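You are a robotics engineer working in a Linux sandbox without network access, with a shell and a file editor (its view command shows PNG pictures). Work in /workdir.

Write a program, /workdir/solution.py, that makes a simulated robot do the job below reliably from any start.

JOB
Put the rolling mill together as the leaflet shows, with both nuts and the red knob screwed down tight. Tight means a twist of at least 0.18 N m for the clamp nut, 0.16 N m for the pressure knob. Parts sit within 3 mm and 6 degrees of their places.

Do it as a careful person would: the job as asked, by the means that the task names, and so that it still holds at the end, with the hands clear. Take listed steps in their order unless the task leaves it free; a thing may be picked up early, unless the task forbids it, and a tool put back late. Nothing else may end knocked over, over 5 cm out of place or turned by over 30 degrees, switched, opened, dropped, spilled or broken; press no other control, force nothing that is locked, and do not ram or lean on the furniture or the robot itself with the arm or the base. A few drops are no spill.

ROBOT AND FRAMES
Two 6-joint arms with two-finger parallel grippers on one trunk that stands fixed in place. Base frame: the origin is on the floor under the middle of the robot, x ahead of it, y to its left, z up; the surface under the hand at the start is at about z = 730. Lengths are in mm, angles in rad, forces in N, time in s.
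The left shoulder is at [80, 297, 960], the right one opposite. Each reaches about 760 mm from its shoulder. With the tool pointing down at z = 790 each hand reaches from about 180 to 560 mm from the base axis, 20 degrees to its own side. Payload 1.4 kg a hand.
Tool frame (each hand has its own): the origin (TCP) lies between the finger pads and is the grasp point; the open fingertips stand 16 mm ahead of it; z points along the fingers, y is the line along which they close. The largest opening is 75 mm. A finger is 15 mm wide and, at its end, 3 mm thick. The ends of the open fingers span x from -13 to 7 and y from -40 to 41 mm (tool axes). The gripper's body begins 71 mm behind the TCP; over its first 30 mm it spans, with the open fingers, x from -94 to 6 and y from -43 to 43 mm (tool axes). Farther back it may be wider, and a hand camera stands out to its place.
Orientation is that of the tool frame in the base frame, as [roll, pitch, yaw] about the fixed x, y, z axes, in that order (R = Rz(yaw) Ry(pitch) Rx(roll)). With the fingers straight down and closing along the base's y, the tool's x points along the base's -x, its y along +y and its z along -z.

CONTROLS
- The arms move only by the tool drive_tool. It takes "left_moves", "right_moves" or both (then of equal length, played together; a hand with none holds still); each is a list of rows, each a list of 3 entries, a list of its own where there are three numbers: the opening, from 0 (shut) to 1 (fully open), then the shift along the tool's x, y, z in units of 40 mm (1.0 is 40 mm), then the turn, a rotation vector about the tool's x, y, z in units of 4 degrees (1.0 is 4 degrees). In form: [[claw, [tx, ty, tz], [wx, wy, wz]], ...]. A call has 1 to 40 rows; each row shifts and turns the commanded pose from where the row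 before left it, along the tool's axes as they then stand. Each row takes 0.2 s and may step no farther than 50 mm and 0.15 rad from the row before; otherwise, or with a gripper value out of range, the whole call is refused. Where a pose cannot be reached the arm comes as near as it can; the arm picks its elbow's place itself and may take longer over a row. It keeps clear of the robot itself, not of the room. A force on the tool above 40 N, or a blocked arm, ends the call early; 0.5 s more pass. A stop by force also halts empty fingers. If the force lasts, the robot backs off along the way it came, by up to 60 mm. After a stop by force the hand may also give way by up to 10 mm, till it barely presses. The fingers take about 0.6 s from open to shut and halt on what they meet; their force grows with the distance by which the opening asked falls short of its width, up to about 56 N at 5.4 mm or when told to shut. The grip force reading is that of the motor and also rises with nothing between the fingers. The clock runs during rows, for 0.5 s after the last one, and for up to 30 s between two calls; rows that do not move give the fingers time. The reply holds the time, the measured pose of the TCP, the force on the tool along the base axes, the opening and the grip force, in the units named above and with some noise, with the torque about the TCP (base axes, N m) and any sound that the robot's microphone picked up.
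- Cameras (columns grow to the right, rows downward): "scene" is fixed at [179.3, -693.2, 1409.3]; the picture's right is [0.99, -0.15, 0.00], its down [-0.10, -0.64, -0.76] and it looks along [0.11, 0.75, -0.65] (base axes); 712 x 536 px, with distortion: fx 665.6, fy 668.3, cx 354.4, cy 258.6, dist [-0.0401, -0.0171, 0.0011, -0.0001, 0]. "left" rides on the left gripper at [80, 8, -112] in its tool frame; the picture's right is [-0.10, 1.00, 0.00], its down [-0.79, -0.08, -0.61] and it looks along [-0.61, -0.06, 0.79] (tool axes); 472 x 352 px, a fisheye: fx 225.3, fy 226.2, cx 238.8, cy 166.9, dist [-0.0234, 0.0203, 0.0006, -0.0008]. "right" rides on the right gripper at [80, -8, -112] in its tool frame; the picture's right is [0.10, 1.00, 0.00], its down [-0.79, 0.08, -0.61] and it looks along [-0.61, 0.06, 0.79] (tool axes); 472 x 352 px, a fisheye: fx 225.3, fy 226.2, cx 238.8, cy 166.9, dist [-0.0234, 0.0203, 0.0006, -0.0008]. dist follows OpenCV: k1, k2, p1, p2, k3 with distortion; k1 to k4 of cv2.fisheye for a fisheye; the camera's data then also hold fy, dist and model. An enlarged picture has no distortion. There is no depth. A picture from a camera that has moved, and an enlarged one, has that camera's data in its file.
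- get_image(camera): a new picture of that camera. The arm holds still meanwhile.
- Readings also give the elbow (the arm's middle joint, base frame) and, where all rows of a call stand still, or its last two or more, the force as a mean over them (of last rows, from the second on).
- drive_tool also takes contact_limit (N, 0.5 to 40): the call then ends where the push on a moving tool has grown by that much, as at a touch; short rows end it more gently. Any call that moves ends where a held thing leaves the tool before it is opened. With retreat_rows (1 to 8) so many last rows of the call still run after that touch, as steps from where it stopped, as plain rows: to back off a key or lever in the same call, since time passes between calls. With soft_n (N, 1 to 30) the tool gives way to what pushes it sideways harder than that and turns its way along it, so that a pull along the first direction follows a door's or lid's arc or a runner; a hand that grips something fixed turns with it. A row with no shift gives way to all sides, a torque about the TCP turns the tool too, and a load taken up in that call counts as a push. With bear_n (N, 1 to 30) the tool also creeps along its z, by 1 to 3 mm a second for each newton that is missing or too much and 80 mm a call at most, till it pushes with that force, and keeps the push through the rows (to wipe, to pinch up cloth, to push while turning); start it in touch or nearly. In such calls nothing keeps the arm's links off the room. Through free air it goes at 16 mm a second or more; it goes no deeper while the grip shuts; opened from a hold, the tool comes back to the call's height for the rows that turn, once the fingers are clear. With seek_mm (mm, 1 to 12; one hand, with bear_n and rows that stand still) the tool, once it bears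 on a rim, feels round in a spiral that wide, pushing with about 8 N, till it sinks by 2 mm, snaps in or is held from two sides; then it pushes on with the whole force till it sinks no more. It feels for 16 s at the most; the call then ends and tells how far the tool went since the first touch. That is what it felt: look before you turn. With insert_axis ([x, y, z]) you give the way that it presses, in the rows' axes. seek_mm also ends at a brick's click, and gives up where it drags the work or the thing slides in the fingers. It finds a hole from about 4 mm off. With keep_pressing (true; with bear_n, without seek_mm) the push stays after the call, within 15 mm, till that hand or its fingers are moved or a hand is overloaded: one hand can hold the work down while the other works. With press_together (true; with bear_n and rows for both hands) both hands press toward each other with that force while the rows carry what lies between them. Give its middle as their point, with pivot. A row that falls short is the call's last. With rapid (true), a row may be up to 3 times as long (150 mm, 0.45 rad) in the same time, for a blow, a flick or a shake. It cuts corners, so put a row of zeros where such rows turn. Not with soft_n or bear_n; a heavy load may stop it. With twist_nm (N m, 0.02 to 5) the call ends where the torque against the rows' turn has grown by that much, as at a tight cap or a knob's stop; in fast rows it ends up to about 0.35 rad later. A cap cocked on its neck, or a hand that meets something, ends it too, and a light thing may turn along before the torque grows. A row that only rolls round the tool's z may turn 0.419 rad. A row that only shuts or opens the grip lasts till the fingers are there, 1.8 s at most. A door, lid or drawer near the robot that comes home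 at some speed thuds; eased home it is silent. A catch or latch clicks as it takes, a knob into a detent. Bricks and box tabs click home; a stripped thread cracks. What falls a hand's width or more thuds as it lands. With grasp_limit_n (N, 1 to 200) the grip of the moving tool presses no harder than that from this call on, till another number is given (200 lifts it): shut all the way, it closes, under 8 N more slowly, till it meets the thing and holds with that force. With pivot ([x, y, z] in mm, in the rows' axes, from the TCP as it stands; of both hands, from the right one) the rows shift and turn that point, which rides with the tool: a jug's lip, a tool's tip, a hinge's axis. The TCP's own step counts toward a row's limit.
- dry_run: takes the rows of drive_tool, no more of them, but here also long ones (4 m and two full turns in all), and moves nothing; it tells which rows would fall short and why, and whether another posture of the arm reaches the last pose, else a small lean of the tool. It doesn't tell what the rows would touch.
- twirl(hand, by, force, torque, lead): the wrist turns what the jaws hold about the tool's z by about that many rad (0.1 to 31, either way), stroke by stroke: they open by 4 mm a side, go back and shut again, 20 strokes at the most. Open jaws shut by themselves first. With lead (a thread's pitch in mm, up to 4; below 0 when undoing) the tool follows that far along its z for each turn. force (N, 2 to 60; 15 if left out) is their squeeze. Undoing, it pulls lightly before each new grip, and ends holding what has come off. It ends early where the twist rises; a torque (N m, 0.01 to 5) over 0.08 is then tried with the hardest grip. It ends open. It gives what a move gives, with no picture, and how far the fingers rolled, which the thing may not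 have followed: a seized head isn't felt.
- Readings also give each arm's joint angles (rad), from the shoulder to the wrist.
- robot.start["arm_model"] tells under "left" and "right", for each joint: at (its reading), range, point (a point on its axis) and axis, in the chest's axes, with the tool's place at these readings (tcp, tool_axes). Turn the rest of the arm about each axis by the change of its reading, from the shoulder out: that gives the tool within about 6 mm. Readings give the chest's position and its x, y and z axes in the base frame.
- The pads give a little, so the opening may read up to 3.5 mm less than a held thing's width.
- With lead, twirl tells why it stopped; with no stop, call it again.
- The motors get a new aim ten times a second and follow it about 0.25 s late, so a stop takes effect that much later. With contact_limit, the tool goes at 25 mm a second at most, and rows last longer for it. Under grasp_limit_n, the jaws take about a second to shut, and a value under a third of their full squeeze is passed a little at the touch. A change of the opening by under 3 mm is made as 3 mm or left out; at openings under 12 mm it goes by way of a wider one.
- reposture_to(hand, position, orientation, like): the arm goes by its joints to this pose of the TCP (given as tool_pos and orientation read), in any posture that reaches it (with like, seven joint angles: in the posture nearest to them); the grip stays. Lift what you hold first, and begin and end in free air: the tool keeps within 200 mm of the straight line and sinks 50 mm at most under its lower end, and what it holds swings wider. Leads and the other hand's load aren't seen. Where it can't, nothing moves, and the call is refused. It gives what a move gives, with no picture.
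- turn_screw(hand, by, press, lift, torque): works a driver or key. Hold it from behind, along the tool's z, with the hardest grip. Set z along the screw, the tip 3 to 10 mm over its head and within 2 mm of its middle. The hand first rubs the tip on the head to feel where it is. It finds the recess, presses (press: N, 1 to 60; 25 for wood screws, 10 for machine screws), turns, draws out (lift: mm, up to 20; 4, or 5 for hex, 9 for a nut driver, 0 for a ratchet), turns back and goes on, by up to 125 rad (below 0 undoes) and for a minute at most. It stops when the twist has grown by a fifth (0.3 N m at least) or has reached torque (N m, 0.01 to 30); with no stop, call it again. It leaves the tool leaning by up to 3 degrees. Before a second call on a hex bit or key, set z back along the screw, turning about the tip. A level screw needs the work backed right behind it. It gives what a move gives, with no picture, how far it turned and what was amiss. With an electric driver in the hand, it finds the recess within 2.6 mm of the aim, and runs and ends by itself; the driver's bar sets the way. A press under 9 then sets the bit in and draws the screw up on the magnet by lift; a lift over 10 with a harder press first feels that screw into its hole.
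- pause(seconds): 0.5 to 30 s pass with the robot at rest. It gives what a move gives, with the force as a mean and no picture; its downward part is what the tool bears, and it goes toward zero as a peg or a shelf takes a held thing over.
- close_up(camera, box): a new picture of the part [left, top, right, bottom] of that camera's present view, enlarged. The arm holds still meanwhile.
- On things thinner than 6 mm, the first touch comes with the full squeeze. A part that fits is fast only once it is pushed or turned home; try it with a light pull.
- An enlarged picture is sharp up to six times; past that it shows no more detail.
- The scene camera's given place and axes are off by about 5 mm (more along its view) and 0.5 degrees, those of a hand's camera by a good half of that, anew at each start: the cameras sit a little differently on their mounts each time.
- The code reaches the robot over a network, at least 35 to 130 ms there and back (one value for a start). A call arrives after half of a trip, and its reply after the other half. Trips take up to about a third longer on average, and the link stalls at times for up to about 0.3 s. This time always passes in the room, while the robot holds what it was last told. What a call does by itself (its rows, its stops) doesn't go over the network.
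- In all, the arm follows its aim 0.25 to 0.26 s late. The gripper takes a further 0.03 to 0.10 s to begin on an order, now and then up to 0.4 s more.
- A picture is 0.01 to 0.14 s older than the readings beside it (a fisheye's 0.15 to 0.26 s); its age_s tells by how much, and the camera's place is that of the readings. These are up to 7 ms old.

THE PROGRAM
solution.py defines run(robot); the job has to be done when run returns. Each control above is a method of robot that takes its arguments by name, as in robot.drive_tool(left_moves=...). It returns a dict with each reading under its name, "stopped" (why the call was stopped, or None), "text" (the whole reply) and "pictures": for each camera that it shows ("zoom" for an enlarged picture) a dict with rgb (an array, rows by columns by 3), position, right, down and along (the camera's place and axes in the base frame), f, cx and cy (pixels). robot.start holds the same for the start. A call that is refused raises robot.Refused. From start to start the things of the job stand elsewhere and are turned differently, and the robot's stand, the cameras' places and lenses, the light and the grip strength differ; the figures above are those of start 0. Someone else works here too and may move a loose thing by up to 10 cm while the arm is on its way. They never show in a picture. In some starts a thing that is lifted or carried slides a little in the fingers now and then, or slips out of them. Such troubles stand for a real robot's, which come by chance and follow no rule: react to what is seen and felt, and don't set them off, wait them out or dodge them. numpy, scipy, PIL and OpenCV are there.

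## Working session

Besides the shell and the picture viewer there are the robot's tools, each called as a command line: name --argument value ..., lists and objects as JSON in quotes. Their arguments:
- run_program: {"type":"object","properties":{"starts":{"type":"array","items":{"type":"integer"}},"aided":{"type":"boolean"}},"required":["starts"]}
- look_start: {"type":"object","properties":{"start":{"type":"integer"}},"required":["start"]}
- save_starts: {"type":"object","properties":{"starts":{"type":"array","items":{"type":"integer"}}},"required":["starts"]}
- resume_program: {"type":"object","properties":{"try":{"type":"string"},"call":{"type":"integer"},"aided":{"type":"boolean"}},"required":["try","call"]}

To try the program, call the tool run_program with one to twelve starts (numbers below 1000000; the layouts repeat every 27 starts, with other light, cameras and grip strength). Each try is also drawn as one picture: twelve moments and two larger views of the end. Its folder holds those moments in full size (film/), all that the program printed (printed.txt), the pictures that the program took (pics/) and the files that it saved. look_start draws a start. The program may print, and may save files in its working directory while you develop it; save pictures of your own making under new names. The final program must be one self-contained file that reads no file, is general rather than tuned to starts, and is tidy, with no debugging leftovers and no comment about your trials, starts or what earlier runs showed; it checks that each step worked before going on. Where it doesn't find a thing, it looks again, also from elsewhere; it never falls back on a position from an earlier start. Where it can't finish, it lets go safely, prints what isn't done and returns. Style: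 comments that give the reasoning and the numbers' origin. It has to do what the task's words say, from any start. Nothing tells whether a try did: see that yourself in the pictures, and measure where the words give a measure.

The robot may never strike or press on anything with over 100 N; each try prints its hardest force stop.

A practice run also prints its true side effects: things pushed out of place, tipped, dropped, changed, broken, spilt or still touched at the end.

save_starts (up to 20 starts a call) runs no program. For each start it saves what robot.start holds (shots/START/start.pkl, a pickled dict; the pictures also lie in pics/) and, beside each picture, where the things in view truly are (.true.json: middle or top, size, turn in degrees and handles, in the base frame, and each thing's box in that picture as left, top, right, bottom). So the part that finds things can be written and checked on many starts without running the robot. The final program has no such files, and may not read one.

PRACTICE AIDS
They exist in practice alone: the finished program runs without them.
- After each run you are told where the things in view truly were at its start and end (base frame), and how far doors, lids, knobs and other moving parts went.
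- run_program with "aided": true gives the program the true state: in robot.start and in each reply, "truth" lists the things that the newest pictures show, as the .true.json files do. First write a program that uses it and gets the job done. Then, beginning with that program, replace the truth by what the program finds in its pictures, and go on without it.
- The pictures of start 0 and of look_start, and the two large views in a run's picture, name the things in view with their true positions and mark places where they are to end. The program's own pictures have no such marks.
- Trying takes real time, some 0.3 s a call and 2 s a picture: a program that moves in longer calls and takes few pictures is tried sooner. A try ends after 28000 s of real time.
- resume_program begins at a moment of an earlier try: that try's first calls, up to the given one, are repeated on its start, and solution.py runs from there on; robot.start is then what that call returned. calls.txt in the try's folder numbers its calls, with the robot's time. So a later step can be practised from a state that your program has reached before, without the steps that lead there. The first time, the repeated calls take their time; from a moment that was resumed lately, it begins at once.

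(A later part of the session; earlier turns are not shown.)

```bash
cd /workdir && cat src/h_work.py | head -420
```

```text
# ----------------------------------------------------------------------------------------------
# The assembly: find a part, take it, line it up by sight, put it in, and see that it sits.
# ----------------------------------------------------------------------------------------------

STROKE_STEP = 8                                   # degrees a row: just under the 0.15 rad that a row may turn
TWIST_MARGIN = 0.12                               # N m beyond the job's figure, for what the arm's friction hides


def note(*words):
    pass


class Fitter(Shop):
    def __init__(self, robot):
        super().__init__(robot)
        self.failures = []                        # tool poses at which something went wrong in the present step
        self.busy = self.arms[0]
        # A picture that shows nothing of what is sought can leave a fit without data; that is one more setback.
        self.troubles = (Setback, robot.Refused, ArithmeticError, LookupError, ValueError, StopIteration, cv2.error)

    # -- choosing

    def find(self, seat):
        """A loose part for a seat, seen from close by."""
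        kind = seat.kind
        for slant in (None, 35, 10):
            if slant:
                self.survey(slant)
            for _ in range(30):
                known = [part for part in self.loose() if part.kind is kind]
                colour = 'grey' if kind.colour == 'dark' else kind.colour
                hunches = [place for other, place in self.hunches if other == colour]
                # A part that was only seen from afar may have been taken for another of its colour.
                alike = [part for part in self.loose() if not part.sure and part.kind.colour in (colour, kind.colour)]
                if any(part.sure for part in known):
                    return next(part for part in known if part.sure)
                if len(known) > 1:
                    known.sort(key=lambda part: (self.route(part, seat, direct=True)[0], norm(part.T[:3, 3])))
                    self.check_on(known[0])
                elif known or alike and len(hunches) < 3:
                    self.check_on((known or alike)[0])
                elif hunches:
                    self.inspect(hunches[0], 60)
                else:
                    break
        raise Setback(f'no {kind.name} was found')

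    def check_on(self, part):
        """Looks where a part should be and, if nothing is there, as far round as it may have been moved."""
        spot, radius = apply(part.T, part.kind.shape.middle), part.kind.shape.radius
        if not self.inspect(spot, radius + 18, part):
            self.inspect(spot, radius + 110)

    def free_poses(self, part, rests, keep_off):
        """Ways to set a part down, each with the toll of its rest, at the places on the mat with the most room."""
        kind, spots = part.kind, np.array([(x, y, 0.0) for x in range(-130, 131, 10) for y in range(-320, 301, 10)])
        others = [apply(T, shape.skin) for shape, T in self.things([part]) if shape not in (TABLE, MAT, WALL)]
        taken = cKDTree(np.vstack([*others, *keep_off, MAT.point[MAT.point[:, 2] > 1]])[:, :2])
        room = np.minimum(taken.query(spots[:, :2])[0] - min(kind.shape.radius, 36),
                          1.5 * np.minimum(spots - MAT.low, MAT.high - spots)[:, :2].min(1) - 30)
        merit, found = np.where(room > 8, np.minimum(room, 50) - norm(spots, axis=1) / 20, -np.inf), []
        while len(found) < 7 and np.isfinite(merit.max()):
            found.append(spots[merit.argmax()])
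            merit[norm(spots - found[-1], axis=1) < 80] = -np.inf
        poses = [(shifted(pose(rot_z(yaw)) @ rest, spot), toll)
                 for spot in found for rest, toll in rests for yaw in range(0, kind.period(rest), 30)]
        return [(T, toll) for T, toll in poses if taken.query(apply(T, kind.shape.skin)[:, :2])[0].min() > 8]

    def route(self, part, seat, ignoring=(), keep_off=(), direct=False, via=None):
        """Cost and legs of the best way to get a part to a seat or, with none, just out of the way.

        direct allows no layover; via names the one stop that a held part is to be taken to."""
        kind, grips = part.kind, grips_of(part.kind)
        obstacles = [self.obstacles(arm, [part, *ignoring], alone=True) for arm in self.arms]
        holder = next((k for k, arm in enumerate(self.arms) if arm.held is part), None)
        own = grips if holder is None else [inv(part.grip)[None], np.array([part.width]), np.zeros(1)]

        def stop(T, grips, **role):
            return Stop(kind, T, self.arms, obstacles, grips, self.failures, **role)

        def ends(grips):
            first = stop(part.T, grips, way=part.way_out()) if holder is None else InHand(holder, grips)
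            return first, [stop(seat.T, grips, seat=seat, goal=True)] if seat else []

        if via:
            return best_route([InHand(holder, own), stop(via.T, own, seat=via.seat, goal=True)], own[2], 1)
        first, last = ends(own)
        cost, legs = best_route([first, *last], own[2], 1)
        if cost > 14 and not direct:
            rests, slides, poses = list(zip(kind.rests[:kind.steady], itertools.count(5))), (0,), []
            if holder is not None:
                # However it has come to hang in the hand, there has to be some way to get rid of it.
                rests.append((kind.resting((self.arms[holder].tool() @ part.grip)[:3, :3]), 20))
                poses = [(part.T, 25)] if apply(part.T, kind.shape.hull)[:, 2].min() < 10 else []
            if holder is not None or first.cramped():
                more = odd_grips(kind, part.T, self.arms, obstacles) if holder is None else own
                grips, slides = [np.concatenate(pair) for pair in zip(grips, more)] or grips, (0, 4, 8)
                first, last = ends(grips)
            # What is put aside stays well away from the mill, where hands will need the room.
            round_the_mill = lathe([(60, 0), (130, 0)], at=(0, -20, 0))
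            poses += self.free_poses(part, rests, keep_off if seat else [*keep_off, round_the_mill])
            layovers = [stop(T, grips, slides=slides, toll=toll, goal=not seat) for T, toll in poses]
            cost, legs = best_route([first, *layovers, *last], grips[2], 4)
            # Near the ground the hand tilts through 75 degrees only, so a part may have to tip the last bit by itself.
            for degrees in (15, 28):
                if not legs and all(np.isfinite(end.cost).any() for end in (first, *last)):
                    slanted = [stop(T, grips, slides=slides, toll=level.toll + 8, goal=not seat, tips_to=level)
                               for level in layovers[:150] for T in kind.slants(level.T, degrees)]
                    cost, legs = best_route([first, *layovers, *slanted, *last], grips[2], 4)
        return cost, legs

    def in_the_way(self, part, points, radii=0.0, margin=4.0):
        """The other loose parts that come within a margin of some balls, the nearest first."""
        gaps = {other: Obstacles([(other.kind.shape, other.T)]).clearance(points, radii)
                for other in self.loose() if other is not part}
        return sorted((other for other in gaps if gaps[other] < margin), key=gaps.get)

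    def plan(self, part, seat, keep_off, depth=0):
        """The next leg on a part's way, as (part, take, leave): its own, or that of a part that must make room.

        There are no moves for a part that first needs a closer look."""
        if not part.sure and part.grip is None:
            return part, None, None
        skin = part.kind.shape.skin
        swept = [apply(seat.T, skin) + by for by in stations_on([np.zeros(3), *seat.way], 8)] if seat else []
        blockers = self.in_the_way(part, np.vstack(swept)) if seat else []
        if part.grip is None:
            blockers += self.in_the_way(part, apply(part.T, skin) + 12 * Z, margin=-1.5)
        legs = [] if blockers else self.route(part, seat, keep_off=keep_off)[1]
        if legs:
            return part, *legs[0]
        if part.grip is not None and seat:
            return self.plan(part, None, keep_off + swept, depth)
        if not blockers:
            for move in sum(self.route(part, seat, self.loose(), keep_off)[1], []):
                if move and (move.stop.seat or move.stop.T is part.T):
                    centres, radii = swept_by(move)
                    blockers += self.in_the_way(part, centres, radii)
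                    swept.append(centres[centres[:, 2] - radii < 125])
        for blocker in blockers if depth < 2 and part.grip is None else ():
            with contextlib.suppress(Setback):
                return self.plan(blocker, None, keep_off + swept, depth + 1)
        part.sure = False
        raise Setback(f'no way to take the {part.kind.name} was found')

    # -- handling

    def look_at(self, arm, part, T, margin):
        """A picture of a part at a pose, with all that may hide some of it."""
        shape = part.kind.shape
        view = arm.look(apply(T, shape.hull + np.sign(shape.hull - shape.middle) * margin))
        view.blockers += [(FRAME, HERE), (BENCH, arm.base)]
        view.blockers += [(p.kind.shape, p.T) for p in self.parts if p is not part and p.grip is None]
        if part.kind.colour != 'green':
            # Edges of the frame run close beside the part's own, and would draw the fit to them.
            view.slopes = [slope * ~grown(view.greens(), -2)[..., None] for slope in view.slopes]
        return view

    def watch(self, arm, part, reach):
        """Fits a lying part anew from where the hand is, so that the arm's own errors drop out."""
        view = self.look_at(arm, part, part.T, reach / 2)
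        T, match, length = part.refit(view, part.T, stiffness(reach / 2.5, 2.5), reach)
        if length < 25:
            return                                  # hidden from here: the last sight of it has to do
        if match < 0.4:
            raise Setback(f'the {part.kind.name} is not where it was')
        part.T = T

    def feel(self, arm):
        """Fits the held part in the hand.  The pads fix it along their closing line; it may have slid between them."""
        part = arm.held
        if arm.opening < part.width - 7:
            raise Setback(f'the {part.kind.name} is not in the hand')
        view, tool = self.look_at(arm, part, arm.tool() @ part.grip, 4), arm.tool()
        expected = tool @ part.grip
        # Mostly it has at most swivelled about that line; only if no such pose fits are all kinds of turns tried.
        swivels = np.outer([-0.3, -0.12, 0.12, 0.3], Y)
        tumbles = itertools.product((-0.22, 0, 0.22), (-0.7, -0.35, 0, 0.35, 0.7), (-0.25, 0, 0.25))
        for turns, degrees in ((swivels, [3, 8, 3]), (tumbles, [8, 20, 8])):
            tries = [turned(expected, rot(tool[:3, :3] @ turn), apply(tool, 8 * Z)) for turn in turns]
            T, match, length = part.refit(view, expected, stiffness([4, 1.5, 4], degrees, tool[:3, :3]), 7, tries)
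            if length < 40 or coverage(view, part.kind.shape, T) < 0.3:
                return
            if match > 0.55:
                break
        if match < 0.35:
            raise Setback(f'the {part.kind.name} cannot be made out in the hand')
        part.grip = inv(tool) @ right_way_round(part.kind, T, [view], 50)
        if gap(tool @ part.grip, T)[1] > 90:
            raise Setback(f'the {part.kind.name} is the other way round')

    def take_bearing(self, arm, seat):
        """Corrects the arm's pose, for its present posture, by a sight of the frame round a seat."""
        shape = BRIDGED_FRAME if seat.twist else FRAME
        points = shape.point[norm(shape.point - seat.T[:3, 3], axis=1) < 110]
        # The tenth that is nearest to the camera would only make the picture wide and coarse.
        view = arm.look(points[np.argsort(apply(inv(arm.camera()), points)[:, 2])[len(points) // 10:]])
        view.blockers += [(p.kind.shape, p.T if p.grip is None else arm.tool() @ p.grip)
                          for p in self.parts if shape is FRAME or p.kind is not BRIDGE]
        view.blockers.append((BENCH, arm.base))
        eye, sight = view.T[:3, 3], view.T[:3, 2]
        tries = [shifted(turned(HERE, rot(roll * sight), eye), depth * sight)
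                 for roll in (-0.035, 0, 0.035) for depth in (-6, 0, 6)]
        T, match, length = follow_up(view, shape, HERE, stiffness(5, 1.3), 12, tries)
        if match < 0.4 and length > 250:            # the frame stands loose, and may have been shifted
            match, T = sight_frame(view, HERE, 25)
        note('bearing', view, [(shape, T)], match, length, offset(T, HERE))
        if match > 0.4 and length > 60:
            arm.base = inv(T) @ arm.base

    def close_in(self, arm, part, hold, by, within):
        """Corrects the open hand's place by sight until it is at a hold, shifted so far, within limits (tool axes)."""
        for attempt in range(3):
            self.watch(arm, part, 6)
            miss = abs(apply(inv(arm.tool()), (part.T @ hold)[:3, 3] + by))
            note('near', miss)
            if (miss < np.array(within) * (1 + attempt / 3)).all():
                return
            # Friction leaves it 10 mm off at the most: well beyond that it has met something.
            if attempt == 2 or norm(miss) > 20:
                break
            arm.settle(shifted(part.T @ hold, by), 5)
        if norm(miss) > 5 + norm(by) / 4:
            raise Setback(f'the hand did not get round the {part.kind.name}')

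    def get_round(self, arm, part, hold, back, opening, spare):
        """Brings the fingers round a part from a way back, with an opening that leaves some mm to spare."""
        self.park(arm.partner)
        self.travel(arm, arm.reach(shifted(part.T @ hold, back)), opening)
        self.watch(arm, part, 10)
        arm.way_out = [shifted(part.T @ hold, back)]
        # Stop with the fingertips just short of the part and see that they will pass it.
        short = min(40, 24 - apply(inv(hold), part.kind.shape.skin)[:, 2].min()) * unit(back)
        for by, within in ((short, (4, spare / 4, 8)), (np.zeros(3), (1.6, 2.5, 1.6))):
            arm.glide(shifted(part.T @ hold, by), 5)
            self.close_in(arm, part, hold, by, within)

    def take(self, part, move):
        arm, kind = move.arm, part.kind
        hold = inv(part.T) @ move.tool
        try:
            self.get_round(arm, part, hold, move.back, move.opening, move.opening - move.width)
            arm.jaws(0, 5)
            note('width', arm.opening, move.width)
            if abs(arm.opening - move.width + 2) > 5:
                arm.jaws(move.opening)
                raise Setback(f'the fingers did not close squarely on the {kind.name}')
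        except Setback:
            self.failures.append(move.tool)
            part.sure = False
            raise
        # Closing squares the part to the pads, and centres it between them.
        grip = inv(arm.tool()) @ part.T
        span = next(direction for direction, width in kind.spans if width == move.width)
        lines = np.vstack([s * grip[:3, :3] @ kind.twins[:, :3, :3] @ span for s in BOTH])
        part.grip = turned(grip, swing(lines[lines[:, 1].argmax()], Y), 8 * Z)
        part.grip[1, 3] = 0
        arm.held, part.width, part.lodged = part, move.width, None
        arm.way_out = [shifted(arm.tool(), corner) for corner in move.stop.way]
        self.back_out(arm)
        self.feel(arm)

    def locate(self, arm, seat):
        """The held part's pose, by sight of it and, at a seat, of the frame."""
        self.feel(arm)
        if seat:
            self.take_bearing(arm, seat)
        return arm.tool() @ arm.held.grip

    def line_up(self, arm, goal, way, seat):
        """Brings the held part's leading end onto the line along which it goes on from a pose."""
        nose = pose(p=way * (arm.held.kind.shape.hull @ way).max())
        for attempt in range(4):
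            arm.settle(goal @ inv(arm.held.grip))
            miss = offset(self.locate(arm, seat) @ nose, goal @ nose)
            note('lined up', miss, arm.sag * 1000)
            if not seat or norm(np.cross(miss[:3], way)) < 1.0 + 0.2 * attempt and norm(miss[3:]) < 0.025:
                break

    def advance(self, arm, goal, way):
        """Moves the held part along a way to a pose; False where something stops it short.

        The arm is a spring of 0.2 to 0.5 N/mm, so aiming 12 mm on pushes with 6 N at the most."""
        end = goal @ inv(arm.held.grip)
        length = (end - arm.tool())[:3, 3] @ way
        for done in [*np.arange(17, length - 8, 35), length]:
            target = shifted(end, (done - length) * way)
            arm.follow(arm.line(target, 2.5 if done <= 25 else 4))
            for push in (4, 8, 12, None):
                behind = (target - arm.tool())[:3, 3] @ way
                note('advance', done, offset(arm.tool(), target))
                if behind < (2.5 if done == length else 4.5):
                    break
                if push is None:
                    return False
                if behind > 4.5 and done <= 25 and push < 12:
                    self.feel_round(arm, shifted(target, (4 - behind) * way), way, 2 + push / 2)
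                    arm.glide(target, 2.5)
                else:
                    arm.shake(shifted(target, push * way), 3)
        return True

    @staticmethod
    def feel_round(arm, centre, way, radius):
        """Rubs the part lightly over what it has met, in a widening spiral, so that it can drop in."""
        t = np.sqrt(np.linspace(0, 1, 36))
        spiral = t[:, None] * np.c_[radius * np.cos(5 * np.pi * t), radius * np.sin(5 * np.pi * t), 2 * t]
        arm.follow(arm.reach(np.array([shifted(centre, by) for by in spiral @ swing(Z, way).T])), 0)

    def press_home(self, move, goal, way):
        """The part may give way in the fingers, so only a sight tells whether it is home; False if far from it."""
        arm, seat = move.arm, move.stop.seat
        # What goes in from above sinks the last of the way by itself; what goes onto a shaft stays where it is left.
        within = 3 if move.slide or seat.twist else 1.5 if way[2] < -0.5 else 0.8
        for attempt in range(3):
            behind = (goal - self.locate(arm, seat))[:3, 3] @ way
            note('end', offset(arm.tool() @ arm.held.grip, goal))
            if behind < within or attempt == 2:
                return behind < 5
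            arm.shake(shifted(arm.tool(), min(behind + within, 8) * way), 3)

    def enter(self, move, hover, goal, way, last):
        """Takes the held part over one straight stretch of its way in, and begins anew where it jams."""
        arm, seat, part = move.arm, move.stop.seat, move.arm.held
        # If it will not go in where it seems to be lined up, the sight may be off, and most of all in depth.
        across = unit(np.cross(way, hover[:3, 3] - arm.camera()[:3, 3]))
        for attempt, (deeper, sideways) in enumerate([(0, 0), (0, 0), (2, 0), (-2, 0), (1, 1.5), (-1, -1.5)]):
            aside = deeper * np.cross(across, way) + sideways * across
            self.line_up(arm, shifted(hover, aside), way, seat)
            there = self.advance(arm, shifted(goal, aside), way)
            if not seat or there and (not last or self.press_home(move, goal, way)):
                return
            note('jam', offset(arm.tool() @ part.grip, goal))
            # What sticks time and again well inside its guides is only held askew, and sinks once it is let go.
            if attempt and last and seat.slide and (self.locate(arm, seat) - seat.T)[2, 3] < min(seat.slide - 2, 10):
                return
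            arm.glide(hover @ inv(part.grip), 4)
        self.failures += [move.tool] * 2
        raise Setback(f'the {part.kind.name} does not go in')

    def leave(self, move):
        arm, stop, part = move.arm, move.stop, move.arm.held
        place = move.tool @ part.grip
        corners = [corner for corner in stop.way[::-1] if not move.slide or corner[2] > move.slide + 5]
        corners.append(move.slide * Z)
        poses = [shifted(stop.seat.lean @ place if stop.seat else place, corner) for corner in corners]
        self.travel(arm, arm.reach(poses[0] @ inv(part.grip)))
        arm.way_out = [arm.tool()]
        if stop.seat:
            self.locate(arm, stop.seat)
        arm.glide(poses[1] @ inv(part.grip), 6)
        for hover, goal, way in zip(poses[1:], poses[2:], map(unit, np.diff(corners[1:], axis=0))):
            arm.way_out.insert(0, hover @ inv(part.grip))
            self.enter(move, hover, goal, way, last=goal is poses[-1])
        self.let_go(arm, move)
        part.T, part.seat, part.sure, self.busy = place, stop.seat, False, arm
        if stop.seat:
            stop.seat.part = part
        self.back_out(arm)

    def let_go(self, arm, move):
        part = arm.held
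        part.T, part.grip, arm.held = arm.tool() @ part.grip, None, None
        if not move.slide:
            arm.jaws(0, 2)                          # with the springs slack, what is under it takes its weight
        arm.jaws(move.opening)
        arm.way_out = [shifted(arm.tool(), move.back)]

    # -- screwing

    def best_arc(self, part, opening):
        """The arm, and its holds in clockwise order, for a long stroke on a nut or the knob with little tilt."""
        spins, best = np.array([pose(rot_z(-angle)) for angle in range(0, 720, STROKE_STEP)]), (0, None, None)
        for arm, tilt in itertools.product(self.arms, range(-45, 46, 15)):
            obstacles = self.obstacles(arm, [part], alone=True)
            # The middle of the part's head lies 7 mm inside the fingertips.
            holds = spins @ pose(rot_y(tilt), part.kind.head * Z) @ pose(DOWN, 9 * Z)
            low, high = (arm.reach(shifted(part.seat.T, z * Z) @ holds) for z in (-TURNS * part.kind.pitch, 20))
            free = [min(joint_room(a), joint_room(b)) > 0.12 and obstacles.arm_clearance(arm, a, opening, cap=3) > 1.5
                    for a, b in zip(low[:len(spins) // 2], high)] * 2
            first = 0
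            for k in range(len(free)):
                first = first if free[k] else k + 1
                if (merit := (k - first) * (1 - abs(tilt) / 90)) > best[0]:
                    best = (merit, arm, holds[first:k + 1])
        if best[0] < 2:
            raise Setback(f'no arm can turn the {part.kind.name}')
        note('arc', best[1].name, len(best[2]) * STROKE_STEP, math.degrees(math.acos(-best[2][0][2, 2])))
        return best[1:]

    def screw(self, part):
        """Turns a nut or the knob down, stroke by stroke, until it holds out against the twist asked for."""
        opening = part.kind.spans[0][1] + 14
        arm, arc = self.best_arc(part, opening)
        self.busy, at, strokes = arm, len(arc) // 2, 0
        part.T = pose(p=part.T[:3, 3])
        self.get_round(arm, part, arc[at], 30 * unit(Z - arc[at][:3, 2]), opening, 14)
        arm.way_out = []
        try:
            # Half as many turns again as the thread has are enough.
            while strokes * (len(arc) - 1) * STROKE_STEP < 1.5 * 360 * TURNS:
                part.T = pose(p=part.T[:3, 3])
                arm.follow(arm.reach(part.T @ arc[at::-1]), 2)
                self.close_in(arm, part, arc[0], np.zeros(3), (3, 4, 2.5))
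                arm.jaws(0, 2)                      # the pads slip at about 0.5 N m, which spares the thread
                # Closing has centred the hand on the part along the fingers' line.
                tool = arm.tool()
                axis = apply(tool, apply(inv(tool), part.T[:3, 3]) * [1, 0, 1])
                stroke = arm.reach(np.array([turned(tool, rot_z(-k * STROKE_STEP), axis) for k in range(1, len(arc))]))
                tight = arm.twist(stroke, part.seat.twist + TWIST_MARGIN)
                note('STROKE', strokes, part.T[:3, 3], tight, arm.opening, arm.reply[arm.name + '_ft_torque'], gap(tool, arm.tool())[1])
                arm.jaws(opening, 1)
                if tight:
                    return
                strokes, at = strokes + 1, len(arc) - 1
            raise Setback(f'the {part.kind.name} turns without getting tight')
        finally:
            arm.jaws(opening, 2)
```

```bash
cd /workdir && sed -n 420,600p src/h_work.py
```

```text
            arm.jaws(opening, 2)
            arm.way_out = [shifted(arm.tool(), 35 * unit(Z - arm.tool()[:3, 2]))]
            self.back_out(arm)

    # -- checking

    def measure(self, arm, part):
        """A part's pose in its seat, by sight of it and of the frame; None where it cannot be made out."""
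        seat = part.seat
        self.take_bearing(arm, seat)
        view = self.look_at(arm, part, part.T, 12)
        T, match, length = part.refit(view, part.T, stiffness(5, 3), 12)
        # One picture gives the distance to 3 mm only, but the guides hold the part to its way in within about 1 mm.
        sight, across = unit(T[:3, 3] - view.T[:3, 3]), swing(Z, seat.way[0])[:, :2]
        nearer = (sight @ across) @ ((T - seat.T)[:3, 3] @ across) / (norm(sight @ across) ** 2 + 1 / 3 ** 2)
        T = part.kind.nearest(shifted(right_way_round(part.kind, T, [view], 50), -nearer * sight), seat.T)
        note('measure', match, length, offset(T, seat.T), nearer)
        return T if match > 0.55 and length > 40 and abs(nearer) < 7 else None

    def verify(self, part, depth=0.0):
        """Sees that a part is in its seat, at least as deep as given; if need be from other sides as well."""
        seat, sights, seen = part.seat, [], None
        for attempt, arm in enumerate([self.busy] * 3 + [self.busy.partner]):
            # Mostly the view of the hand that has just let go will do, but the guard's top has to be seen.
            if attempt or seat.kind is GUARD or norm(arm.tool()[:3, 3] - seat.T[:3, 3]) > 150:
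                try:
                    self.park(arm.partner)
                    sights.append(self.go_see(arm, seat.T[:3, 3], (210, 260, 320), 45, sights, part))
                except Setback:
                    continue
            T = self.measure(arm, part)
            if T is not None:
                miss, seen = offset(T, seat.T), T
                # The job allows 3 mm and 6 degrees; the rest is for the error of the sight.
                if max(miss[:3] @ unit(seat.way[0]) + depth, norm(np.cross(miss[:3], unit(seat.way[0]))) - 1.2) < 2 \
                        and norm(miss[3:]) < math.radians(4.5):
                    part.T = shifted(seat.T, min(0, miss[2]) * Z) if seat.twist else seat.T
                    return
        if not depth:
            seat.part, part.seat = None, None
            if seen is not None:
                part.T, part.sure, part.lodged = seen, True, seat
        raise Setback(f'the {part.kind.name} does not sit in its place')

    # -- one step of the leaflet

    def carry(self, part, seat):
        """Makes the next move on a part's way: it, or one that is in its way, is looked at or carried somewhere."""
        moved, take, leave = self.plan(part, seat, [])
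        if not leave:
            self.check_on(moved)
            return
        note('route', moved.kind.name, [(take, leave)])
        if take:
            self.take(moved, take)
            legs = self.route(moved, None, via=leave.stop)[1]
            if not legs:                            # as it has come to sit in the hand, it does not fit there
                self.failures.append(leave.tool)
                return
            leave = legs[0][1]
        self.leave(leave)
        if not moved.seat and not leave.stop.tips_to:
            self.watch(leave.arm, moved, 8)
            moved.sure = True

    def held(self):
        return next((arm.held for arm in self.arms if arm.held), None)

    def hemmed_in(self, part, seats):
        """Whether a part will be hard to get at when its turn comes, with the mill built up that far."""
        before = seats[:max(k for k, seat in enumerate(seats) if seat.kind is part.kind)]
        built = [(seat.kind.shape, seat.T) for seat in before]
        obstacles = [self.obstacles(arm, self.loose(), alone=True, extra=built) for arm in self.arms]
        return Stop(part.kind, part.T, self.arms, obstacles, grips_of(part.kind), []).cramped()

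    def make_room(self, seats):
        """Moves aside what lies behind or beside the frame, while the hands can still get at it."""
        for _ in range(8):
            try:
                late = [part for part in self.loose()
                        if norm(part.T[:3, 3]) < 230 and KIT.index(part.kind) > KIT.index(YOKE)]
                part = self.held() or next((part for part in late if self.hemmed_in(part, seats)), None)
                if part is None:
                    return
                self.carry(part, None)
            except self.troubles as setback:
                self.recover(setback)

    def install(self, seat):
        """Fills a seat, and tells whether that was seen to have worked."""
        setbacks, self.failures = 0, []
        for _ in range(45):
            try:
                if seat.part is None:
                    part = self.held() or self.find(seat)
                    self.carry(part, seat if part.kind is seat.kind else None)
                    continue
                self.verify(seat.part)
                if seat.twist:
                    self.screw(seat.part)
                    self.verify(seat.part, TURNS * seat.kind.pitch)
                return True
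            except self.troubles as setback:
                self.recover(setback)
                setbacks += 1
                if setbacks == 12:
                    break
        return False

    def recover(self, setback):
        """Finds out whether a hand has lost its part, and gets both hands out into the open."""
        print(setback)
        note('SETBACK', setback)
        for arm in self.arms:
            with contextlib.suppress(*self.troubles):
                part = arm.held
                if part:
                    arm.drive([arm.q + arm.lead(arm.q)] * 5)
                    if arm.opening < part.width - 7:
                        below = (arm.tool() @ part.grip)[:3, 3] * [1, 1, 0]
                        part.T, part.grip, part.sure, arm.held = shifted(part.kind.rests[0], below), None, False, None
                self.back_out(arm)

    def manages(self, action, *arguments):
        """Tries something up to three times, and tells whether it went through."""
        for _ in range(3):
            try:
                action(*arguments)
                return True
            except self.troubles as setback:
                self.recover(setback)
        return False

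    def withdraw(self, arm):
        """Sets down what a hand still holds, and folds its arm away."""
        if arm.held:
            self.leave(self.plan(arm.held, None, [])[2])
        self.park(arm)

    def assemble(self, seats):
        """Goes through the leaflet's steps until one fails, and returns the seats that were seen to be filled."""
        # Some parts sit loosely, where later steps may shift them: look again before they are covered, and at the end.
        again = {GUARD: (GEAR,), None: (GUARD, WHEEL, REST)}
        done = set()
        for step in [*seats, None]:
            for seat in [seat for seat in seats if seat.kind in again.get(step and step.kind, ()) or seat is step]:
                done.discard(seat)
                if not self.install(seat):
                    return done
                done.add(seat)
        return done


def run(robot):
    fitter, seats, done = Fitter(robot), leaflet_steps(), ()
    if fitter.manages(fitter.get_bearings) and fitter.manages(fitter.survey):
        fitter.make_room(seats)
        done = fitter.assemble(seats)
    for arm in fitter.arms:
        fitter.manages(fitter.withdraw, arm)
    left = [seat.kind.name for seat in seats if seat not in done]
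    print('Not done: ' + ', '.join(left) if left else 'The mill is together, and its nuts and knob are tight.')
```

```bash
cd /workdir && cat src/f_plan.py
```

```text
# ----------------------------------------------------------------------------------------------
# Choosing how to take a part: one grip has to work both where the part lies and where it goes.
# Where none does, the part is set down on the way, turned over or within the other arm's reach.
# ----------------------------------------------------------------------------------------------

# The corners of fingers, body and camera: whichever way the hand is held, one of them is the lowest.
GRIPPER_CORNERS = np.vstack([FINGERS[-1].hull, FINGERS[1].hull, GRIPPER_BODY.hull, box(62, 106, -29, 29, -140, -96)])
TO_CAMERA = unit(np.array([80, 0, -120]))         # from between the pads, in the tool's axes
LIFT = np.array([8 * Z, 45 * Z])


@functools.cache
def grips_of(kind):
    """Tool poses in the part's frame that hold it well, with the width between the pads and a cost."""
    shape, found, done = kind.shape, [], []
    step = 2 if shape.radius < 30 else 3 if shape.radius < 56 else 4
    ups = np.unique(np.round([rest[2, :3] @ twin[:3, :3] for rest in kind.rests for twin in kind.twins], 3), axis=0)
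    for direction, width in kind.spans:
        axes = swing(Y, direction)
        plane = square_grid(shape.radius + 10, 1.5) @ axes[:, ::2].T
        borne = [(shape.distance(plane + s * (width / 2 - 0.15) * direction) < 0)
                 & (shape.distance(plane + s * (width / 2 + 0.5) * direction) > 0) for s in BOTH]
        touch = plane[borne[0] & borne[1]]
        touch = touch[np.random.default_rng(0).permutation(len(touch))[:400]]
        places = square_grid(shape.radius + 15, step)
        for angle, flip in itertools.product(np.arange(0, 360, kind.grip_step), (np.eye(3), HALF_TURN)):
            R = axes @ rot_y(angle) @ flip
            if any(abs(kind.twins[:, :3, :3] @ R - other).max((1, 2)).min() < 0.01 for other in done):
                continue
            done.append(R)
            points, skin = (touch @ R)[:, ::2], shape.skin @ R
            near = places[cdist(places, points).min(1) < 15]
            x, z = np.moveaxis(points - near[:, None], -1, 0)
            on_pad = (z < 14) & (z > -10) & (x < 5.5) & (x > finger_cut(z)[0] + 1)
            count = on_pad.sum(1, keepdims=True) + 1e-9
            middle = on_pad @ points / count
            spread = np.sqrt(np.maximum(on_pad @ points ** 2 / count - middle ** 2, 0).sum(1)) + 1e-9
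            depth = 16 - (middle - near)[:, 1]
            # Nothing wider than the grip may lie under the fingers, and nothing may reach the palm.
            x, z = np.moveaxis(skin[abs(skin[:, 1]) > width / 2 + 0.8][:, ::2] - near[:, None], -1, 0)
            clear = ~((z < 18) & (x < 8.5) & (x > finger_cut(z)[0] - 2)).any(1) & (skin[:, 2].min() - near[:, 1] > -55)
            # A broad patch near the part's middle keeps it from swivelling; one well inside the tips, from popping out.
            cost = 4 / spread + norm(middle, axis=1) * math.sqrt(kind.grams) / 400 + 0.25 * np.maximum(8 - depth, 0)
            cost += abs(near[:, 0] - middle[:, 0] - 3) / 20
            cost[~clear | (count[:, 0] < 3) | (depth < 3.5) | (cost > 6)] = np.inf
            # Keep the best and then those farthest from the ones kept: cramped places need the odd ones.
            good, kept = np.flatnonzero(cost < min(4, cost.min() + 1.6)), []
            apart = np.full(len(good), 99.0)
            while len(kept) < 20 and (apart > 2.5).any():
                kept.append(good[(apart / (0.6 + cost[good] - cost.min())).argmax()])
                apart = np.minimum(apart, norm(near[good] - near[kept[-1]], axis=1))
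            # For each way of lying, also the best that keeps the hand 1.5 mm off the ground.
            for up in ups[ups @ R[:, 2] < 0]:
                lowest = near @ (up @ R)[::2] + (GRIPPER_CORNERS @ (up @ R)).min()
                lowest -= abs(up @ R[:, 1]) * (width + 14) / 2
                allowed = np.where(lowest > (shape.hull @ up).min() + 1.5, cost, np.inf)
                kept += [allowed.argmin()] * int(allowed.min() < np.inf)
            # Within 25 degrees of end on, the knob's head hides its shaft, and no picture tells where that points.
            blind = 4 * (kind is KNOB and R[2] @ TO_CAMERA > math.cos(math.radians(25)))
            found += [(pose(R, R[:, ::2] @ near[k]), width, cost[k] + blind) for k in sorted(set(kept))]
    return [np.array(column) for column in zip(*found)]


def lowest_point(tools, widths):
    return (tools[..., 2, :3] @ GRIPPER_CORNERS.T).min(-1) + tools[..., 2, 3] - abs(tools[..., 2, 1]) * widths / 2


def odd_grips(kind, T, arms, obstacles):
    """Grips a little askew of the listed ones, found by trial for a place where none of those gets at the part."""
    tools, widths, costs = grips_of(kind)
    tools, rng, found = kind.twins[:, None] @ tools, np.random.default_rng(0), []
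    # Shifts (mm) and turns (rad) along the tool's axes that each spoil a grip about as much.
    leeway = np.array([2, 2, 1.2, 0.12, 0.15, 0.2])

    def trial(k, twin, grip, change):
        tool = tools[twin, grip] @ turned(pose(p=(change * leeway)[:3]), rot((change * leeway)[3:]), 8 * Z)
        room, cost = 6.0, costs[grip] + change @ change / 2
        for q in arms[k].reach(np.array([shifted(T @ tool, by) for by in (0 * Z, LIFT[-1])])):
            room = min(room, 100 * joint_room(q) - 5)
            room = obstacles[k].arm_clearance(arms[k], q, min(widths[grip] + 14, FULL_OPENING), cap=room)
        return room + 2 * min(room, 3) - cost, (k, twin, grip), change, (tool, widths[grip], cost + 2)

    above_ground = lowest_point(T @ tools, widths) > TABLE_Z - 20
    seeds = np.argwhere([(joint_room(arm.reach(T @ tools)) > 0) & above_ground for arm in arms])
    trials = [trial(*seed, np.zeros(6)) for seed in rng.permutation(seeds)[:600]]
    for survivors, changes in ((60, 15), (25, 40), (12, 60)):
        trials = sorted(trials, key=lambda t: -t[0])[:survivors]
        for i, _ in itertools.product(range(len(trials)), range(changes)):
            changed = trial(*trials[i][1], trials[i][2] + rng.normal(size=6) * rng.uniform(0.1, 0.7))
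            trials[i] = max(trials[i], changed, key=lambda t: t[0])
        found += [t[3] for t in trials]
    return [np.array(column) for column in zip(*found)]


def square_grid(reach, step):
    line = np.arange(-(reach // step), reach // step + 1) * step
    return np.stack(np.meshgrid(line, line), -1).reshape(-1, 2)


def stations_on(corners, step):
    """Points along a broken line, the corners among them."""
    return np.vstack([corners[0]] + [np.linspace(a, b, 1 + math.ceil(norm(b - a) / step))[1:]
                                     for a, b in zip(corners, corners[1:])])


class Stop:
    """A pose at which a part is taken or left, with the cost of every grip there for both arms.

    Costs start as what the joints alone say; check() adds what things in the way say.
    A part that is let go at a slant tips to another stop, and goes on from there."""

    def __init__(self, kind, T, arms, obstacles, grips, failures,
                 way=LIFT, slides=(0,), seat=None, toll=0.0, goal=False, tips_to=None):
        self.kind, self.T, self.arms, self.obstacles, self.grips = kind, T, arms, obstacles, grips
        self.seat, self.toll, self.goal, self.tips_to, self.moves = seat, toll, goal, tips_to, {}
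        self.way, self.slides = (seat.way, range(0, seat.slide + 1, 6)) if seat else (way, slides)
        # A grip comes out 1 or 2 mm off the plan; one that has been taken and measured needs no room for that.
        self.least = 2 if len(grips[1]) > 1 else 0.6
        tools = T @ kind.twins[:, None] @ grips[0]
        floor = min(ground_level(T[:3, 3]), apply(T, kind.shape.hull)[:, 2].min()) - 1 - self.slides[-1]
        hopeful = (lowest_point(tools, grips[1]) > floor) & (tools[..., 2, 2] < 0.1)
        tools, self.cost = tools[hopeful], np.full((2,) + hopeful.shape, np.inf, np.float32)
        lifted = tools.copy()
        lifted[:, :3, 3] += self.way[-1]
        cost = 0.5 + 1.2 * (1 + tools[:, 2, 2])      # an upright hand is the best
        # A pose within some 20 mm and 0.4 rad of one that has failed is likely to fail as well.
        for failed in failures:
            shift, turn = norm((tools - failed)[:, :3, 3], axis=1), norm((tools - failed)[:, :3, :3], axis=(1, 2))
            cost += 6 * np.exp(-(shift / 20) ** 2 - (turn / 0.4) ** 2 / 2)
        for k, arm in enumerate(arms):
            room = np.minimum(joint_room(arm.reach(tools)), joint_room(arm.reach(lifted)))
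            self.cost[k][hopeful] = np.where(room > 0.07, cost + 0.12 / np.maximum(room, 0.07), np.inf)

    def clearance(self, k, tool, offsets, opening):
        arm, room = self.arms[k], 10.0
        for by in offsets:
            q = arm.reach(shifted(tool, by))
            room = self.obstacles[k].arm_clearance(arm, q, opening, cap=room) if joint_room(q) > 0.05 else -1
            if room < self.least:
                break
        return room

    def check(self, k, twin, grip):
        tool, width = self.T @ self.kind.twins[twin] @ self.grips[0][grip], self.grips[1][grip]
        best = (np.inf, None)
        for slide in self.slides:
            end = slide * Z
            corners = [end] + [corner for corner in self.way if not slide or corner[2] > slide]
            carried = self.clearance(k, tool, stations_on(corners, 10), width)
            if carried < self.least:
                continue
            # Coming to a part takes more room than letting go of it.
            for spare, risk in ((16, 0), (7, 0.25)) if self.seat else ((22, 0), (14, 0.3), (9, 0.8)):
                opening = min(width + spare, FULL_OPENING)
                for back in (-50 * tool[:3, 2], unit(self.way[0]) * 50):
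                    offsets = stations_on([end, end + back], 10)
                    room = self.clearance(k, tool, offsets, opening)
                    if room >= self.least and self.passes_part(tool, offsets - end, opening):
                        extra = 5 / carried + 5 / room - 1 + slide / 8 + risk
                        best = min(best, (extra, Move(self, self.arms[k], tool, width, opening, back, slide)),
                                   key=lambda option: option[0])
                        break
            if best[0] < 1.3 + slide / 8:
                break
        self.cost[k, twin, grip] += best[0]
        self.moves[k, twin, grip] = best[1]

    def cramped(self):
        """Whether there are fewer than four grips to choose from."""
        keys = np.argwhere(np.isfinite(self.cost))
        for key in map(tuple, keys[np.argsort(self.cost[tuple(keys.T)])][:1000]):
            if key not in self.moves:
                self.check(*key)
            if self.moves[key] and sum(map(bool, self.moves.values())) >= 4:
                return False
        return True

    def passes_part(self, tool, offsets, opening):
        centres, radii = gripper_balls(opening)
        centres = apply(inv(self.T), apply(tool, centres) + offsets[:, None])
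        return (self.kind.shape.distance(centres.reshape(-1, 3)).reshape(centres.shape[:2]) - radii).min() > 0.5


# The tool's pose on the part, the opening for coming and going, the way back from there, and how far the part sinks.
Move = collections.namedtuple('Move', 'stop arm tool width opening back slide')


def swept_by(move):
    """Centres and radii of balls that cover the hand and the arm on their ways to and from a stop."""
    arm, end = move.arm, move.slide * Z
    centres, radii = gripper_balls(move.opening)
    tools = [shifted(move.tool, by) for by in stations_on([end + move.back, end, *move.stop.way], 10)]
    balls = [(apply(T, centres), radii) for T in tools] + [arm.link_balls(arm.reach(T)) for T in tools]
    return [np.concatenate(column) for column in zip(*balls)]


class InHand:
    """Stands for the first stop when the part is already held: only the last of the grips is open to it."""
    toll, goal, tips_to = 0.0, False, None

    def __init__(self, arm_number, grips):
        self.cost = np.full((2, 1, len(grips[1])), np.inf, np.float32)
        self.cost[arm_number, 0, -1] = 0
        self.moves = {(arm_number, 0, len(grips[1]) - 1): None}


def best_route(stops, grip_costs, most_legs):
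    """Cheapest chain of carries from the first stop to a goal: its cost, and the two moves of each leg.

    Only the chain that looks cheapest is checked against obstacles; that repeats until it stays the cheapest."""
    table = np.array([stop.cost.min(1) for stop in stops])              # stop, arm, grip
    tolls, goals = np.array([stop.toll for stop in stops]), np.array([stop.goal for stop in stops])
    lands = [stops.index(stop.tips_to or stop) for stop in stops]
    for _ in range(20000):
        ahead = np.where(goals, tolls, np.inf)
        tables = []
        for _ in range(most_legs):
            leaving = table + ahead[:, None, None].astype(np.float32)
            leaving[0] = np.inf
            tables.append((leaving.argmin(0), table + leaving.min(0) + grip_costs))
            ahead = np.where(goals, 0, tables[-1][1].min((1, 2))[lands]) + tolls
        if not np.isfinite(ahead[0]):
            return np.inf, []
        here, legs, unchecked = 0, [], []
        for targets, totals in tables[::-1]:
            if not goals[here]:
                k, grip = np.unravel_index(totals[here].argmin(), totals[here].shape)
                ends = [(i, (k, stops[i].cost[k, :, grip].argmin(), grip)) for i in (here, targets[k, grip])]
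                unchecked += [(i, key) for i, key in ends if key not in stops[i].moves]
                here = lands[ends[1][0]]
                legs.append([stops[i].moves.get(key) for i, key in ends])
        if not unchecked:
            return ahead[0], legs
        # The stops at both ends are the cramped ones; sifting them first saves most of the work.
        i, (k, _, grip) = min(unchecked, key=lambda u: 0 < u[0] < len(stops) - 1)
        stop = stops[i]
        while (key := (k, stop.cost[k, :, grip].argmin(), grip)) not in stop.moves and np.isfinite(stop.cost[key]):
            stop.check(*key)
        table[i, k, grip] = stop.cost[k, :, grip].min()
    return np.inf, []
```

```bash
cd /workdir && cat src/c_parts.py
```

```text
# ----------------------------------------------------------------------------------------------
# The kit, measured from close-up pictures.  Each part is drawn as it sits in the finished mill:
# x toward the back, y along the rollers toward the hand wheel, z up.
# ----------------------------------------------------------------------------------------------

BOTH = (-1, 1)
BRIDGE_HEIGHT = 127                               # the middle of the 10 mm plate on the posts


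def frame_shape():
    """Origin on the mat, midway between the four posts."""
    pieces = [rounded(box(-69.7, 49.85, -91.75, 59.9, 0.2, 12), 2.6)]
    for sy in BOTH:
        pieces.append(box(-13.5, 13.5, sy * 35.1, sy * 52.9, 12, 40))
        post = np.vstack([box(13.5, 28.9, 35.1, 52.9, 12, 119.3), box(15.3, 27.1, 36.9, 51.1, 12, 122)])
        pieces += [post * [sx, sy, 1] for sx in BOTH]
        pieces.append(lathe([(2.95, 122), (2.95, 146.7), (2, 147.8)], at=(-sy * 21.25, sy * 44, 0), sides=18))
    pieces += walls(-60.3, -37.7, -11.3, 11.3, 12, 28.2, 3.9) + walls(-30.7, 30.7, -90.8, -53.3, 12, 20.2, 2.9)
    label = np.array([[-61.9, -74.9, 12], [-47.8, -74.9, 12], [-47.8, -34.8, 12], [-61.9, -34.8, 12]])
    return Shape(pieces, [(label, Z)], step=2.5)


def block_shape(height):
    """H-shaped from above, with a U groove whose centre is 6.8 mm under the top."""
    top = height / 2
    groove = [(6.25 * math.sin(a), top - 6.8 - 6.25 * math.cos(a)) for a in np.radians(np.arange(0, 91, 18))]
    groove += [(6.25, top - 2), (8.2, top)]
    pieces = [box(-13, 13, -12.05, 12.05, -top, groove[0][1])]
    for s in BOTH:
        pieces += [prism([(s * a[0], a[1]), (s * b[0], b[1]), (s * 13, a[1]), (s * 13, b[1])], -12.05, 12.05)
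                   for a, b in zip(groove, groove[1:])]
        pieces += [box(s * 13, s * 17.9, sy * 9.45, sy * 12.05, -top, top) for sy in BOTH]
    return Shape(pieces, step=1.2)


def roller_shape(long_ends):
    pieces = [lathe([(16.6, -30.3), (17, -29.9), (17, 29.9), (16.6, 30.3)], 1)]
    pieces += [lathe([(6, s * 30.3), (6, s * 57.2)], 1, sides=18) for s in BOTH]
    pieces += [lathe([(5, s * 57.2), (5, s * 77.9), (3.5, s * 79.7)], 1, sides=18) for s in long_ends]
    return Shape(pieces, step=2)


def yoke_shape():
    pieces = [box(-12.9, 12.9, -54, 54, -1.3, 13)]
    for s in BOTH:
        pieces += [box(-17.9, 17.9, s * 54, s * 56.6, -13, 13), box(-12.9, 12.9, s * 35.6, s * 54, -13, -1.3)]
    return Shape(pieces, step=2)


def gear_shape():
    tooth = prism([(14.6, -1.55), (14.6, 1.55), (18.6, -0.78), (18.6, 0.78)], -7.05, 7.05)
    pieces = [lathe([(15.1, -7.05), (15.1, 7.05)], 1, sides=22)] + [tooth @ rot_y(k * 360 / 22).T for k in range(22)]
    return Shape(pieces, [circle(6.25, s * 7.05 * Y, s * Y) for s in BOTH], step=2.4)


def guard_shape():
    pieces = [box(-25.9, 25.9, -14, 14, 48, 50.7), box(-25.9, 25.9, -14, -11.6, -50.7, 48)]
    return Shape(pieces + [box(s * 25.9, s * 23.5, -11.6, 14, -50.7, 48) for s in BOTH], step=2.5)


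def wheel_shape():
    pieces = [lathe([(34.1, -5.1), (35.4, -3), (35.4, 3), (34.1, 5.1)], 1, sides=36)]
    pieces += [lathe([(11, s * 5.1), (11, s * 9.9)], 1) for s in BOTH]
    return Shape(pieces, [circle(5.35, s * 9.9 * Y, s * Y) for s in BOTH], step=2)


def rest_shape():
    peg = np.vstack([box(-5.9, 5.9, -5.9, 5.9, -30.5, 21.9), box(-4.9, 4.9, -4.9, 4.9, -32, 21.9)])
    lips = [box(-16.9, 16.9, s * 27.9, s * 25.5, 26.3, 32.2) for s in BOTH]
    return Shape([peg, box(-16.9, 16.9, -27.9, 27.9, 21.9, 26.3)] + lips, step=2)


def bridge_shape():
    holes = [circle(6.3, 5 * Z, Z)] + [circle(4.3, (-s * 21.25, s * 44, 5), Z) for s in BOTH]
    return Shape([box(-29, 29, -53, 53, -5, 5)], holes, step=2)


def nut_shape():
    pieces = [lathe([(11.13, -3.44), (12.09, -2.48), (12.09, 6.63), (11.13, 7.59)]),
              lathe([(7.49, -7.59), (7.49, -3.44)])]
    return Shape(pieces, [circle(3.7, s * 7.59 * Z, s * Z) for s in BOTH], step=1.2)


def knob_shape():
    return Shape([lathe([(16, 11.7), (18, 13.7), (18, 24.85), (15.35, 26.55)], sides=8),
                  lathe([(6.05, -10.4), (6.05, 11.7)], sides=18), lathe([(9, -14.55), (9, -10.4)], sides=18),
                  lathe([(3.75, -26.75), (4.95, -25.55), (4.95, -14.55)], sides=18)])


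HALF_TURN = rot_z(180)


class Kind:
    """A sort of part.  downs are the ways it can lie, spans (direction, width) the ways it can be gripped;
    a flip about z, or any turn about an axis, may leave it looking the same.  It is only set down in the first
    steady ways of lying, and grips are tried grip_step degrees apart."""

    def __init__(self, name, shape, colour, grams, downs, spans, flip=True, axis=None, steady=9, grip_step=15):
        self.steady, self.grip_step = steady, grip_step
        self.name, self.shape, self.colour, self.grams, self.spans, self.axis = name, shape, colour, grams, spans, axis
        self.flips = [np.eye(3), HALF_TURN] if flip else [np.eye(3)]
        spins = [np.eye(3)] if axis is None else [rot(axis * a) for a in np.radians(range(0, 360, 15))]
        self.twins = np.array([pose(flip @ spin) for flip in self.flips for spin in spins])
        self.rests = [self.resting(swing(down, -Z)) for down in downs]

    def resting(self, R, at=(0, 0, 0)):
        """The pose with this orientation whose lowest point is level with a place."""
        return pose(R, np.asarray(at) - Z * (self.shape.hull @ R[2]).min())

    def slants(self, T, degrees):
        """Poses on the mat that are tipped from T toward either end of each of the part's axes."""
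        hinges = [np.cross(Z, axis) for axis in T[:3, :3].T if abs(axis[2]) < 0.9]
        return [self.resting(rot(unit(hinge) * math.radians(s * degrees)) @ T[:3, :3], T[:3, 3] * [1, 1, 0])
                for hinge in hinges for s in BOTH]

    def nearest(self, T, reference):
        """Of the poses that look the same as T, the one that is turned least from the reference."""
        R = nearest_rotation(reference[:3, :3])
        options = [T[:3, :3] @ F for F in self.flips]
        if self.axis is not None:
            options = [swing(R @ self.axis, option @ self.axis) @ R for option in options]
        return pose(max(options, key=lambda option: (option * R).sum()), T[:3, 3])

    def gap(self, T, reference):
        return gap(self.nearest(T, reference), reference)

    def period(self, rest):
        """Degrees of turn about the upright after which a lying part looks the same."""
        return next(p for p in (1, 180, 360) if self.gap(pose(rot_z(p)) @ rest, rest)[1] < 0.1 or p == 360)

    def lies(self):
        """Every way of lying on a level top, in steps that move no corner by more than 5 mm."""
        found = []
        for rest in self.rests:
            period = self.period(rest)
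            steps = math.ceil(math.radians(period) * self.shape.radius / 5)
            found += [pose(rot_z(period * k / steps)) @ rest for k in range(steps)]
        return found


# Weights are from the parts' volumes and materials; they only serve to allow for the arm's sag.
def block_kind(name, height, grams):
    return Kind(name, block_shape(height), 'yellow', grams, (-Z, Z, Y, X), [(Y, 24.1), (X, 35.8), (Z, height)])


SHORT_BLOCK, TALL_BLOCK = block_kind('short bearing block', 19, 125), block_kind('tall bearing block', 34, 210)
PLAIN_ROLLER = Kind('plain roller', roller_shape(BOTH), 'grey', 560, [-Z], [(X, 34)], axis=Y)
DIMPLED_ROLLER = Kind('dimpled roller', roller_shape([-1]), 'dark', 570, [-Z], [(X, 34)], flip=False, axis=Y)
YOKE = Kind('pressure yoke', yoke_shape(), 'grey', 480, (-Z, Z, X, Y), [(X, 25.8), (Z, 26)])
GEAR = Kind('steel gear', gear_shape(), 'grey', 100, (-Z, Y), [(X, 37.2), (Y, 14.1)], axis=Y)
GUARD = Kind('gear guard', guard_shape(), 'yellow', 60, (-Z, -Y, Y, X, Z), [(X, 51.8), (Y, 28)], flip=False)
WHEEL = Kind('hand wheel', wheel_shape(), 'dark', 150, (Y, -Z), [(X, 70.8), (Y, 10.2)], axis=Y, steady=1)
# Between the mill and the robot there may be room for the hand within only 10 degrees.
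REST = Kind('feed rest', rest_shape(), 'grey', 130, (-Z, Z, (1, 0, -0.22), (0, 1, -0.43)),
            [(Y, 55.8), (X, 33.8)], grip_step=7.5)
BRIDGE = Kind('bridge plate', bridge_shape(), 'green', 480, [-Z], [(X, 58)])
NUT = Kind('clamp nut', nut_shape(), 'grey', 40, (-Z, Z, X, (1, 0, 1), (1, 0, -1)), [(X, 24.2), (Z, 15.2)],
           flip=False, axis=Z, steady=3)
KNOB = Kind('pressure knob', knob_shape(), 'red', 60, ((0.883, 0.366, -0.293), Z), [(X, 36)], flip=False, axis=Z)
NUT.head, KNOB.head = 3.0, 19.5                   # the middle of the head that is turned, along the part's z
NUT.pitch, KNOB.pitch = 1.0, 1.5                  # mm that a turn takes it down
TURNS = 6.2                                       # from where a thread catches to where it is tight


class Seat:
    """A part's place, and the way out of it as offsets (mm); the part goes in by that way backward.
    slide is how far it may be left to sink in its guides where the hand cannot follow it down;
    lean is by how many degrees it is tipped toward the gear side, about its foot's edge, until it is let go."""

    def __init__(self, kind, place, way, slide=0, lean=0, twist=None):
        self.kind, self.T, self.way, self.slide, self.twist = kind, pose(p=place), np.array(way, float), slide, twist
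        self.lean = turned(np.eye(4), rot_x(lean), place + kind.shape.low * (Y + Z))
        self.part = None


def leaflet_steps():
    """The seats in the leaflet's order.  Heights add up from the frame's sills (40) and the parts' sizes;
    each way passes 7 mm clear of where the part enters its guides, and ends clear of the studs (148)."""
    def up(*heights):
        return [h * Z for h in heights]

    return [
        *(Seat(SHORT_BLOCK, (0, s * 44, 49.5), up(89, 124), slide=24) for s in BOTH),
        Seat(PLAIN_ROLLER, (0, 0, 52), up(26, 94, 124), slide=12),
        *(Seat(TALL_BLOCK, (0, s * 44, 76), up(70, 105), slide=12) for s in BOTH),
        Seat(DIMPLED_ROLLER, (0, 0, 86), up(26, 60, 90), slide=6),
        Seat(YOKE, (0, 0, 106), up(36, 70)),
        *(Seat(GEAR, (0, -64.5, z), [(0, -29, 0), (0, -42, 40)]) for z in (52, 86)),
        # Upright, the guard's top would pass the yoke by only 1.4 mm.
        Seat(GUARD, (0, -72, 62.7), [(0, 0, 17), (0, -34, 17), (0, -45, 38)], lean=3),
        Seat(WHEEL, (0, 67.7, 52), [(0, 29, 0), (0, 42, 40)]),
        Seat(REST, (-49, 0, 42.7), [(0, 0, 24), (-20, 0, 49)], slide=12),
        Seat(BRIDGE, (0, 0, BRIDGE_HEIGHT), up(33, 58)),
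        *(Seat(NUT, (-s * 21.25, s * 44, 146), up(16, 41), twist=0.18) for s in BOTH),
        Seat(KNOB, (0, 0, 156), up(10, 45), twist=0.16)]


KIT = [seat.kind for seat in leaflet_steps()]
```

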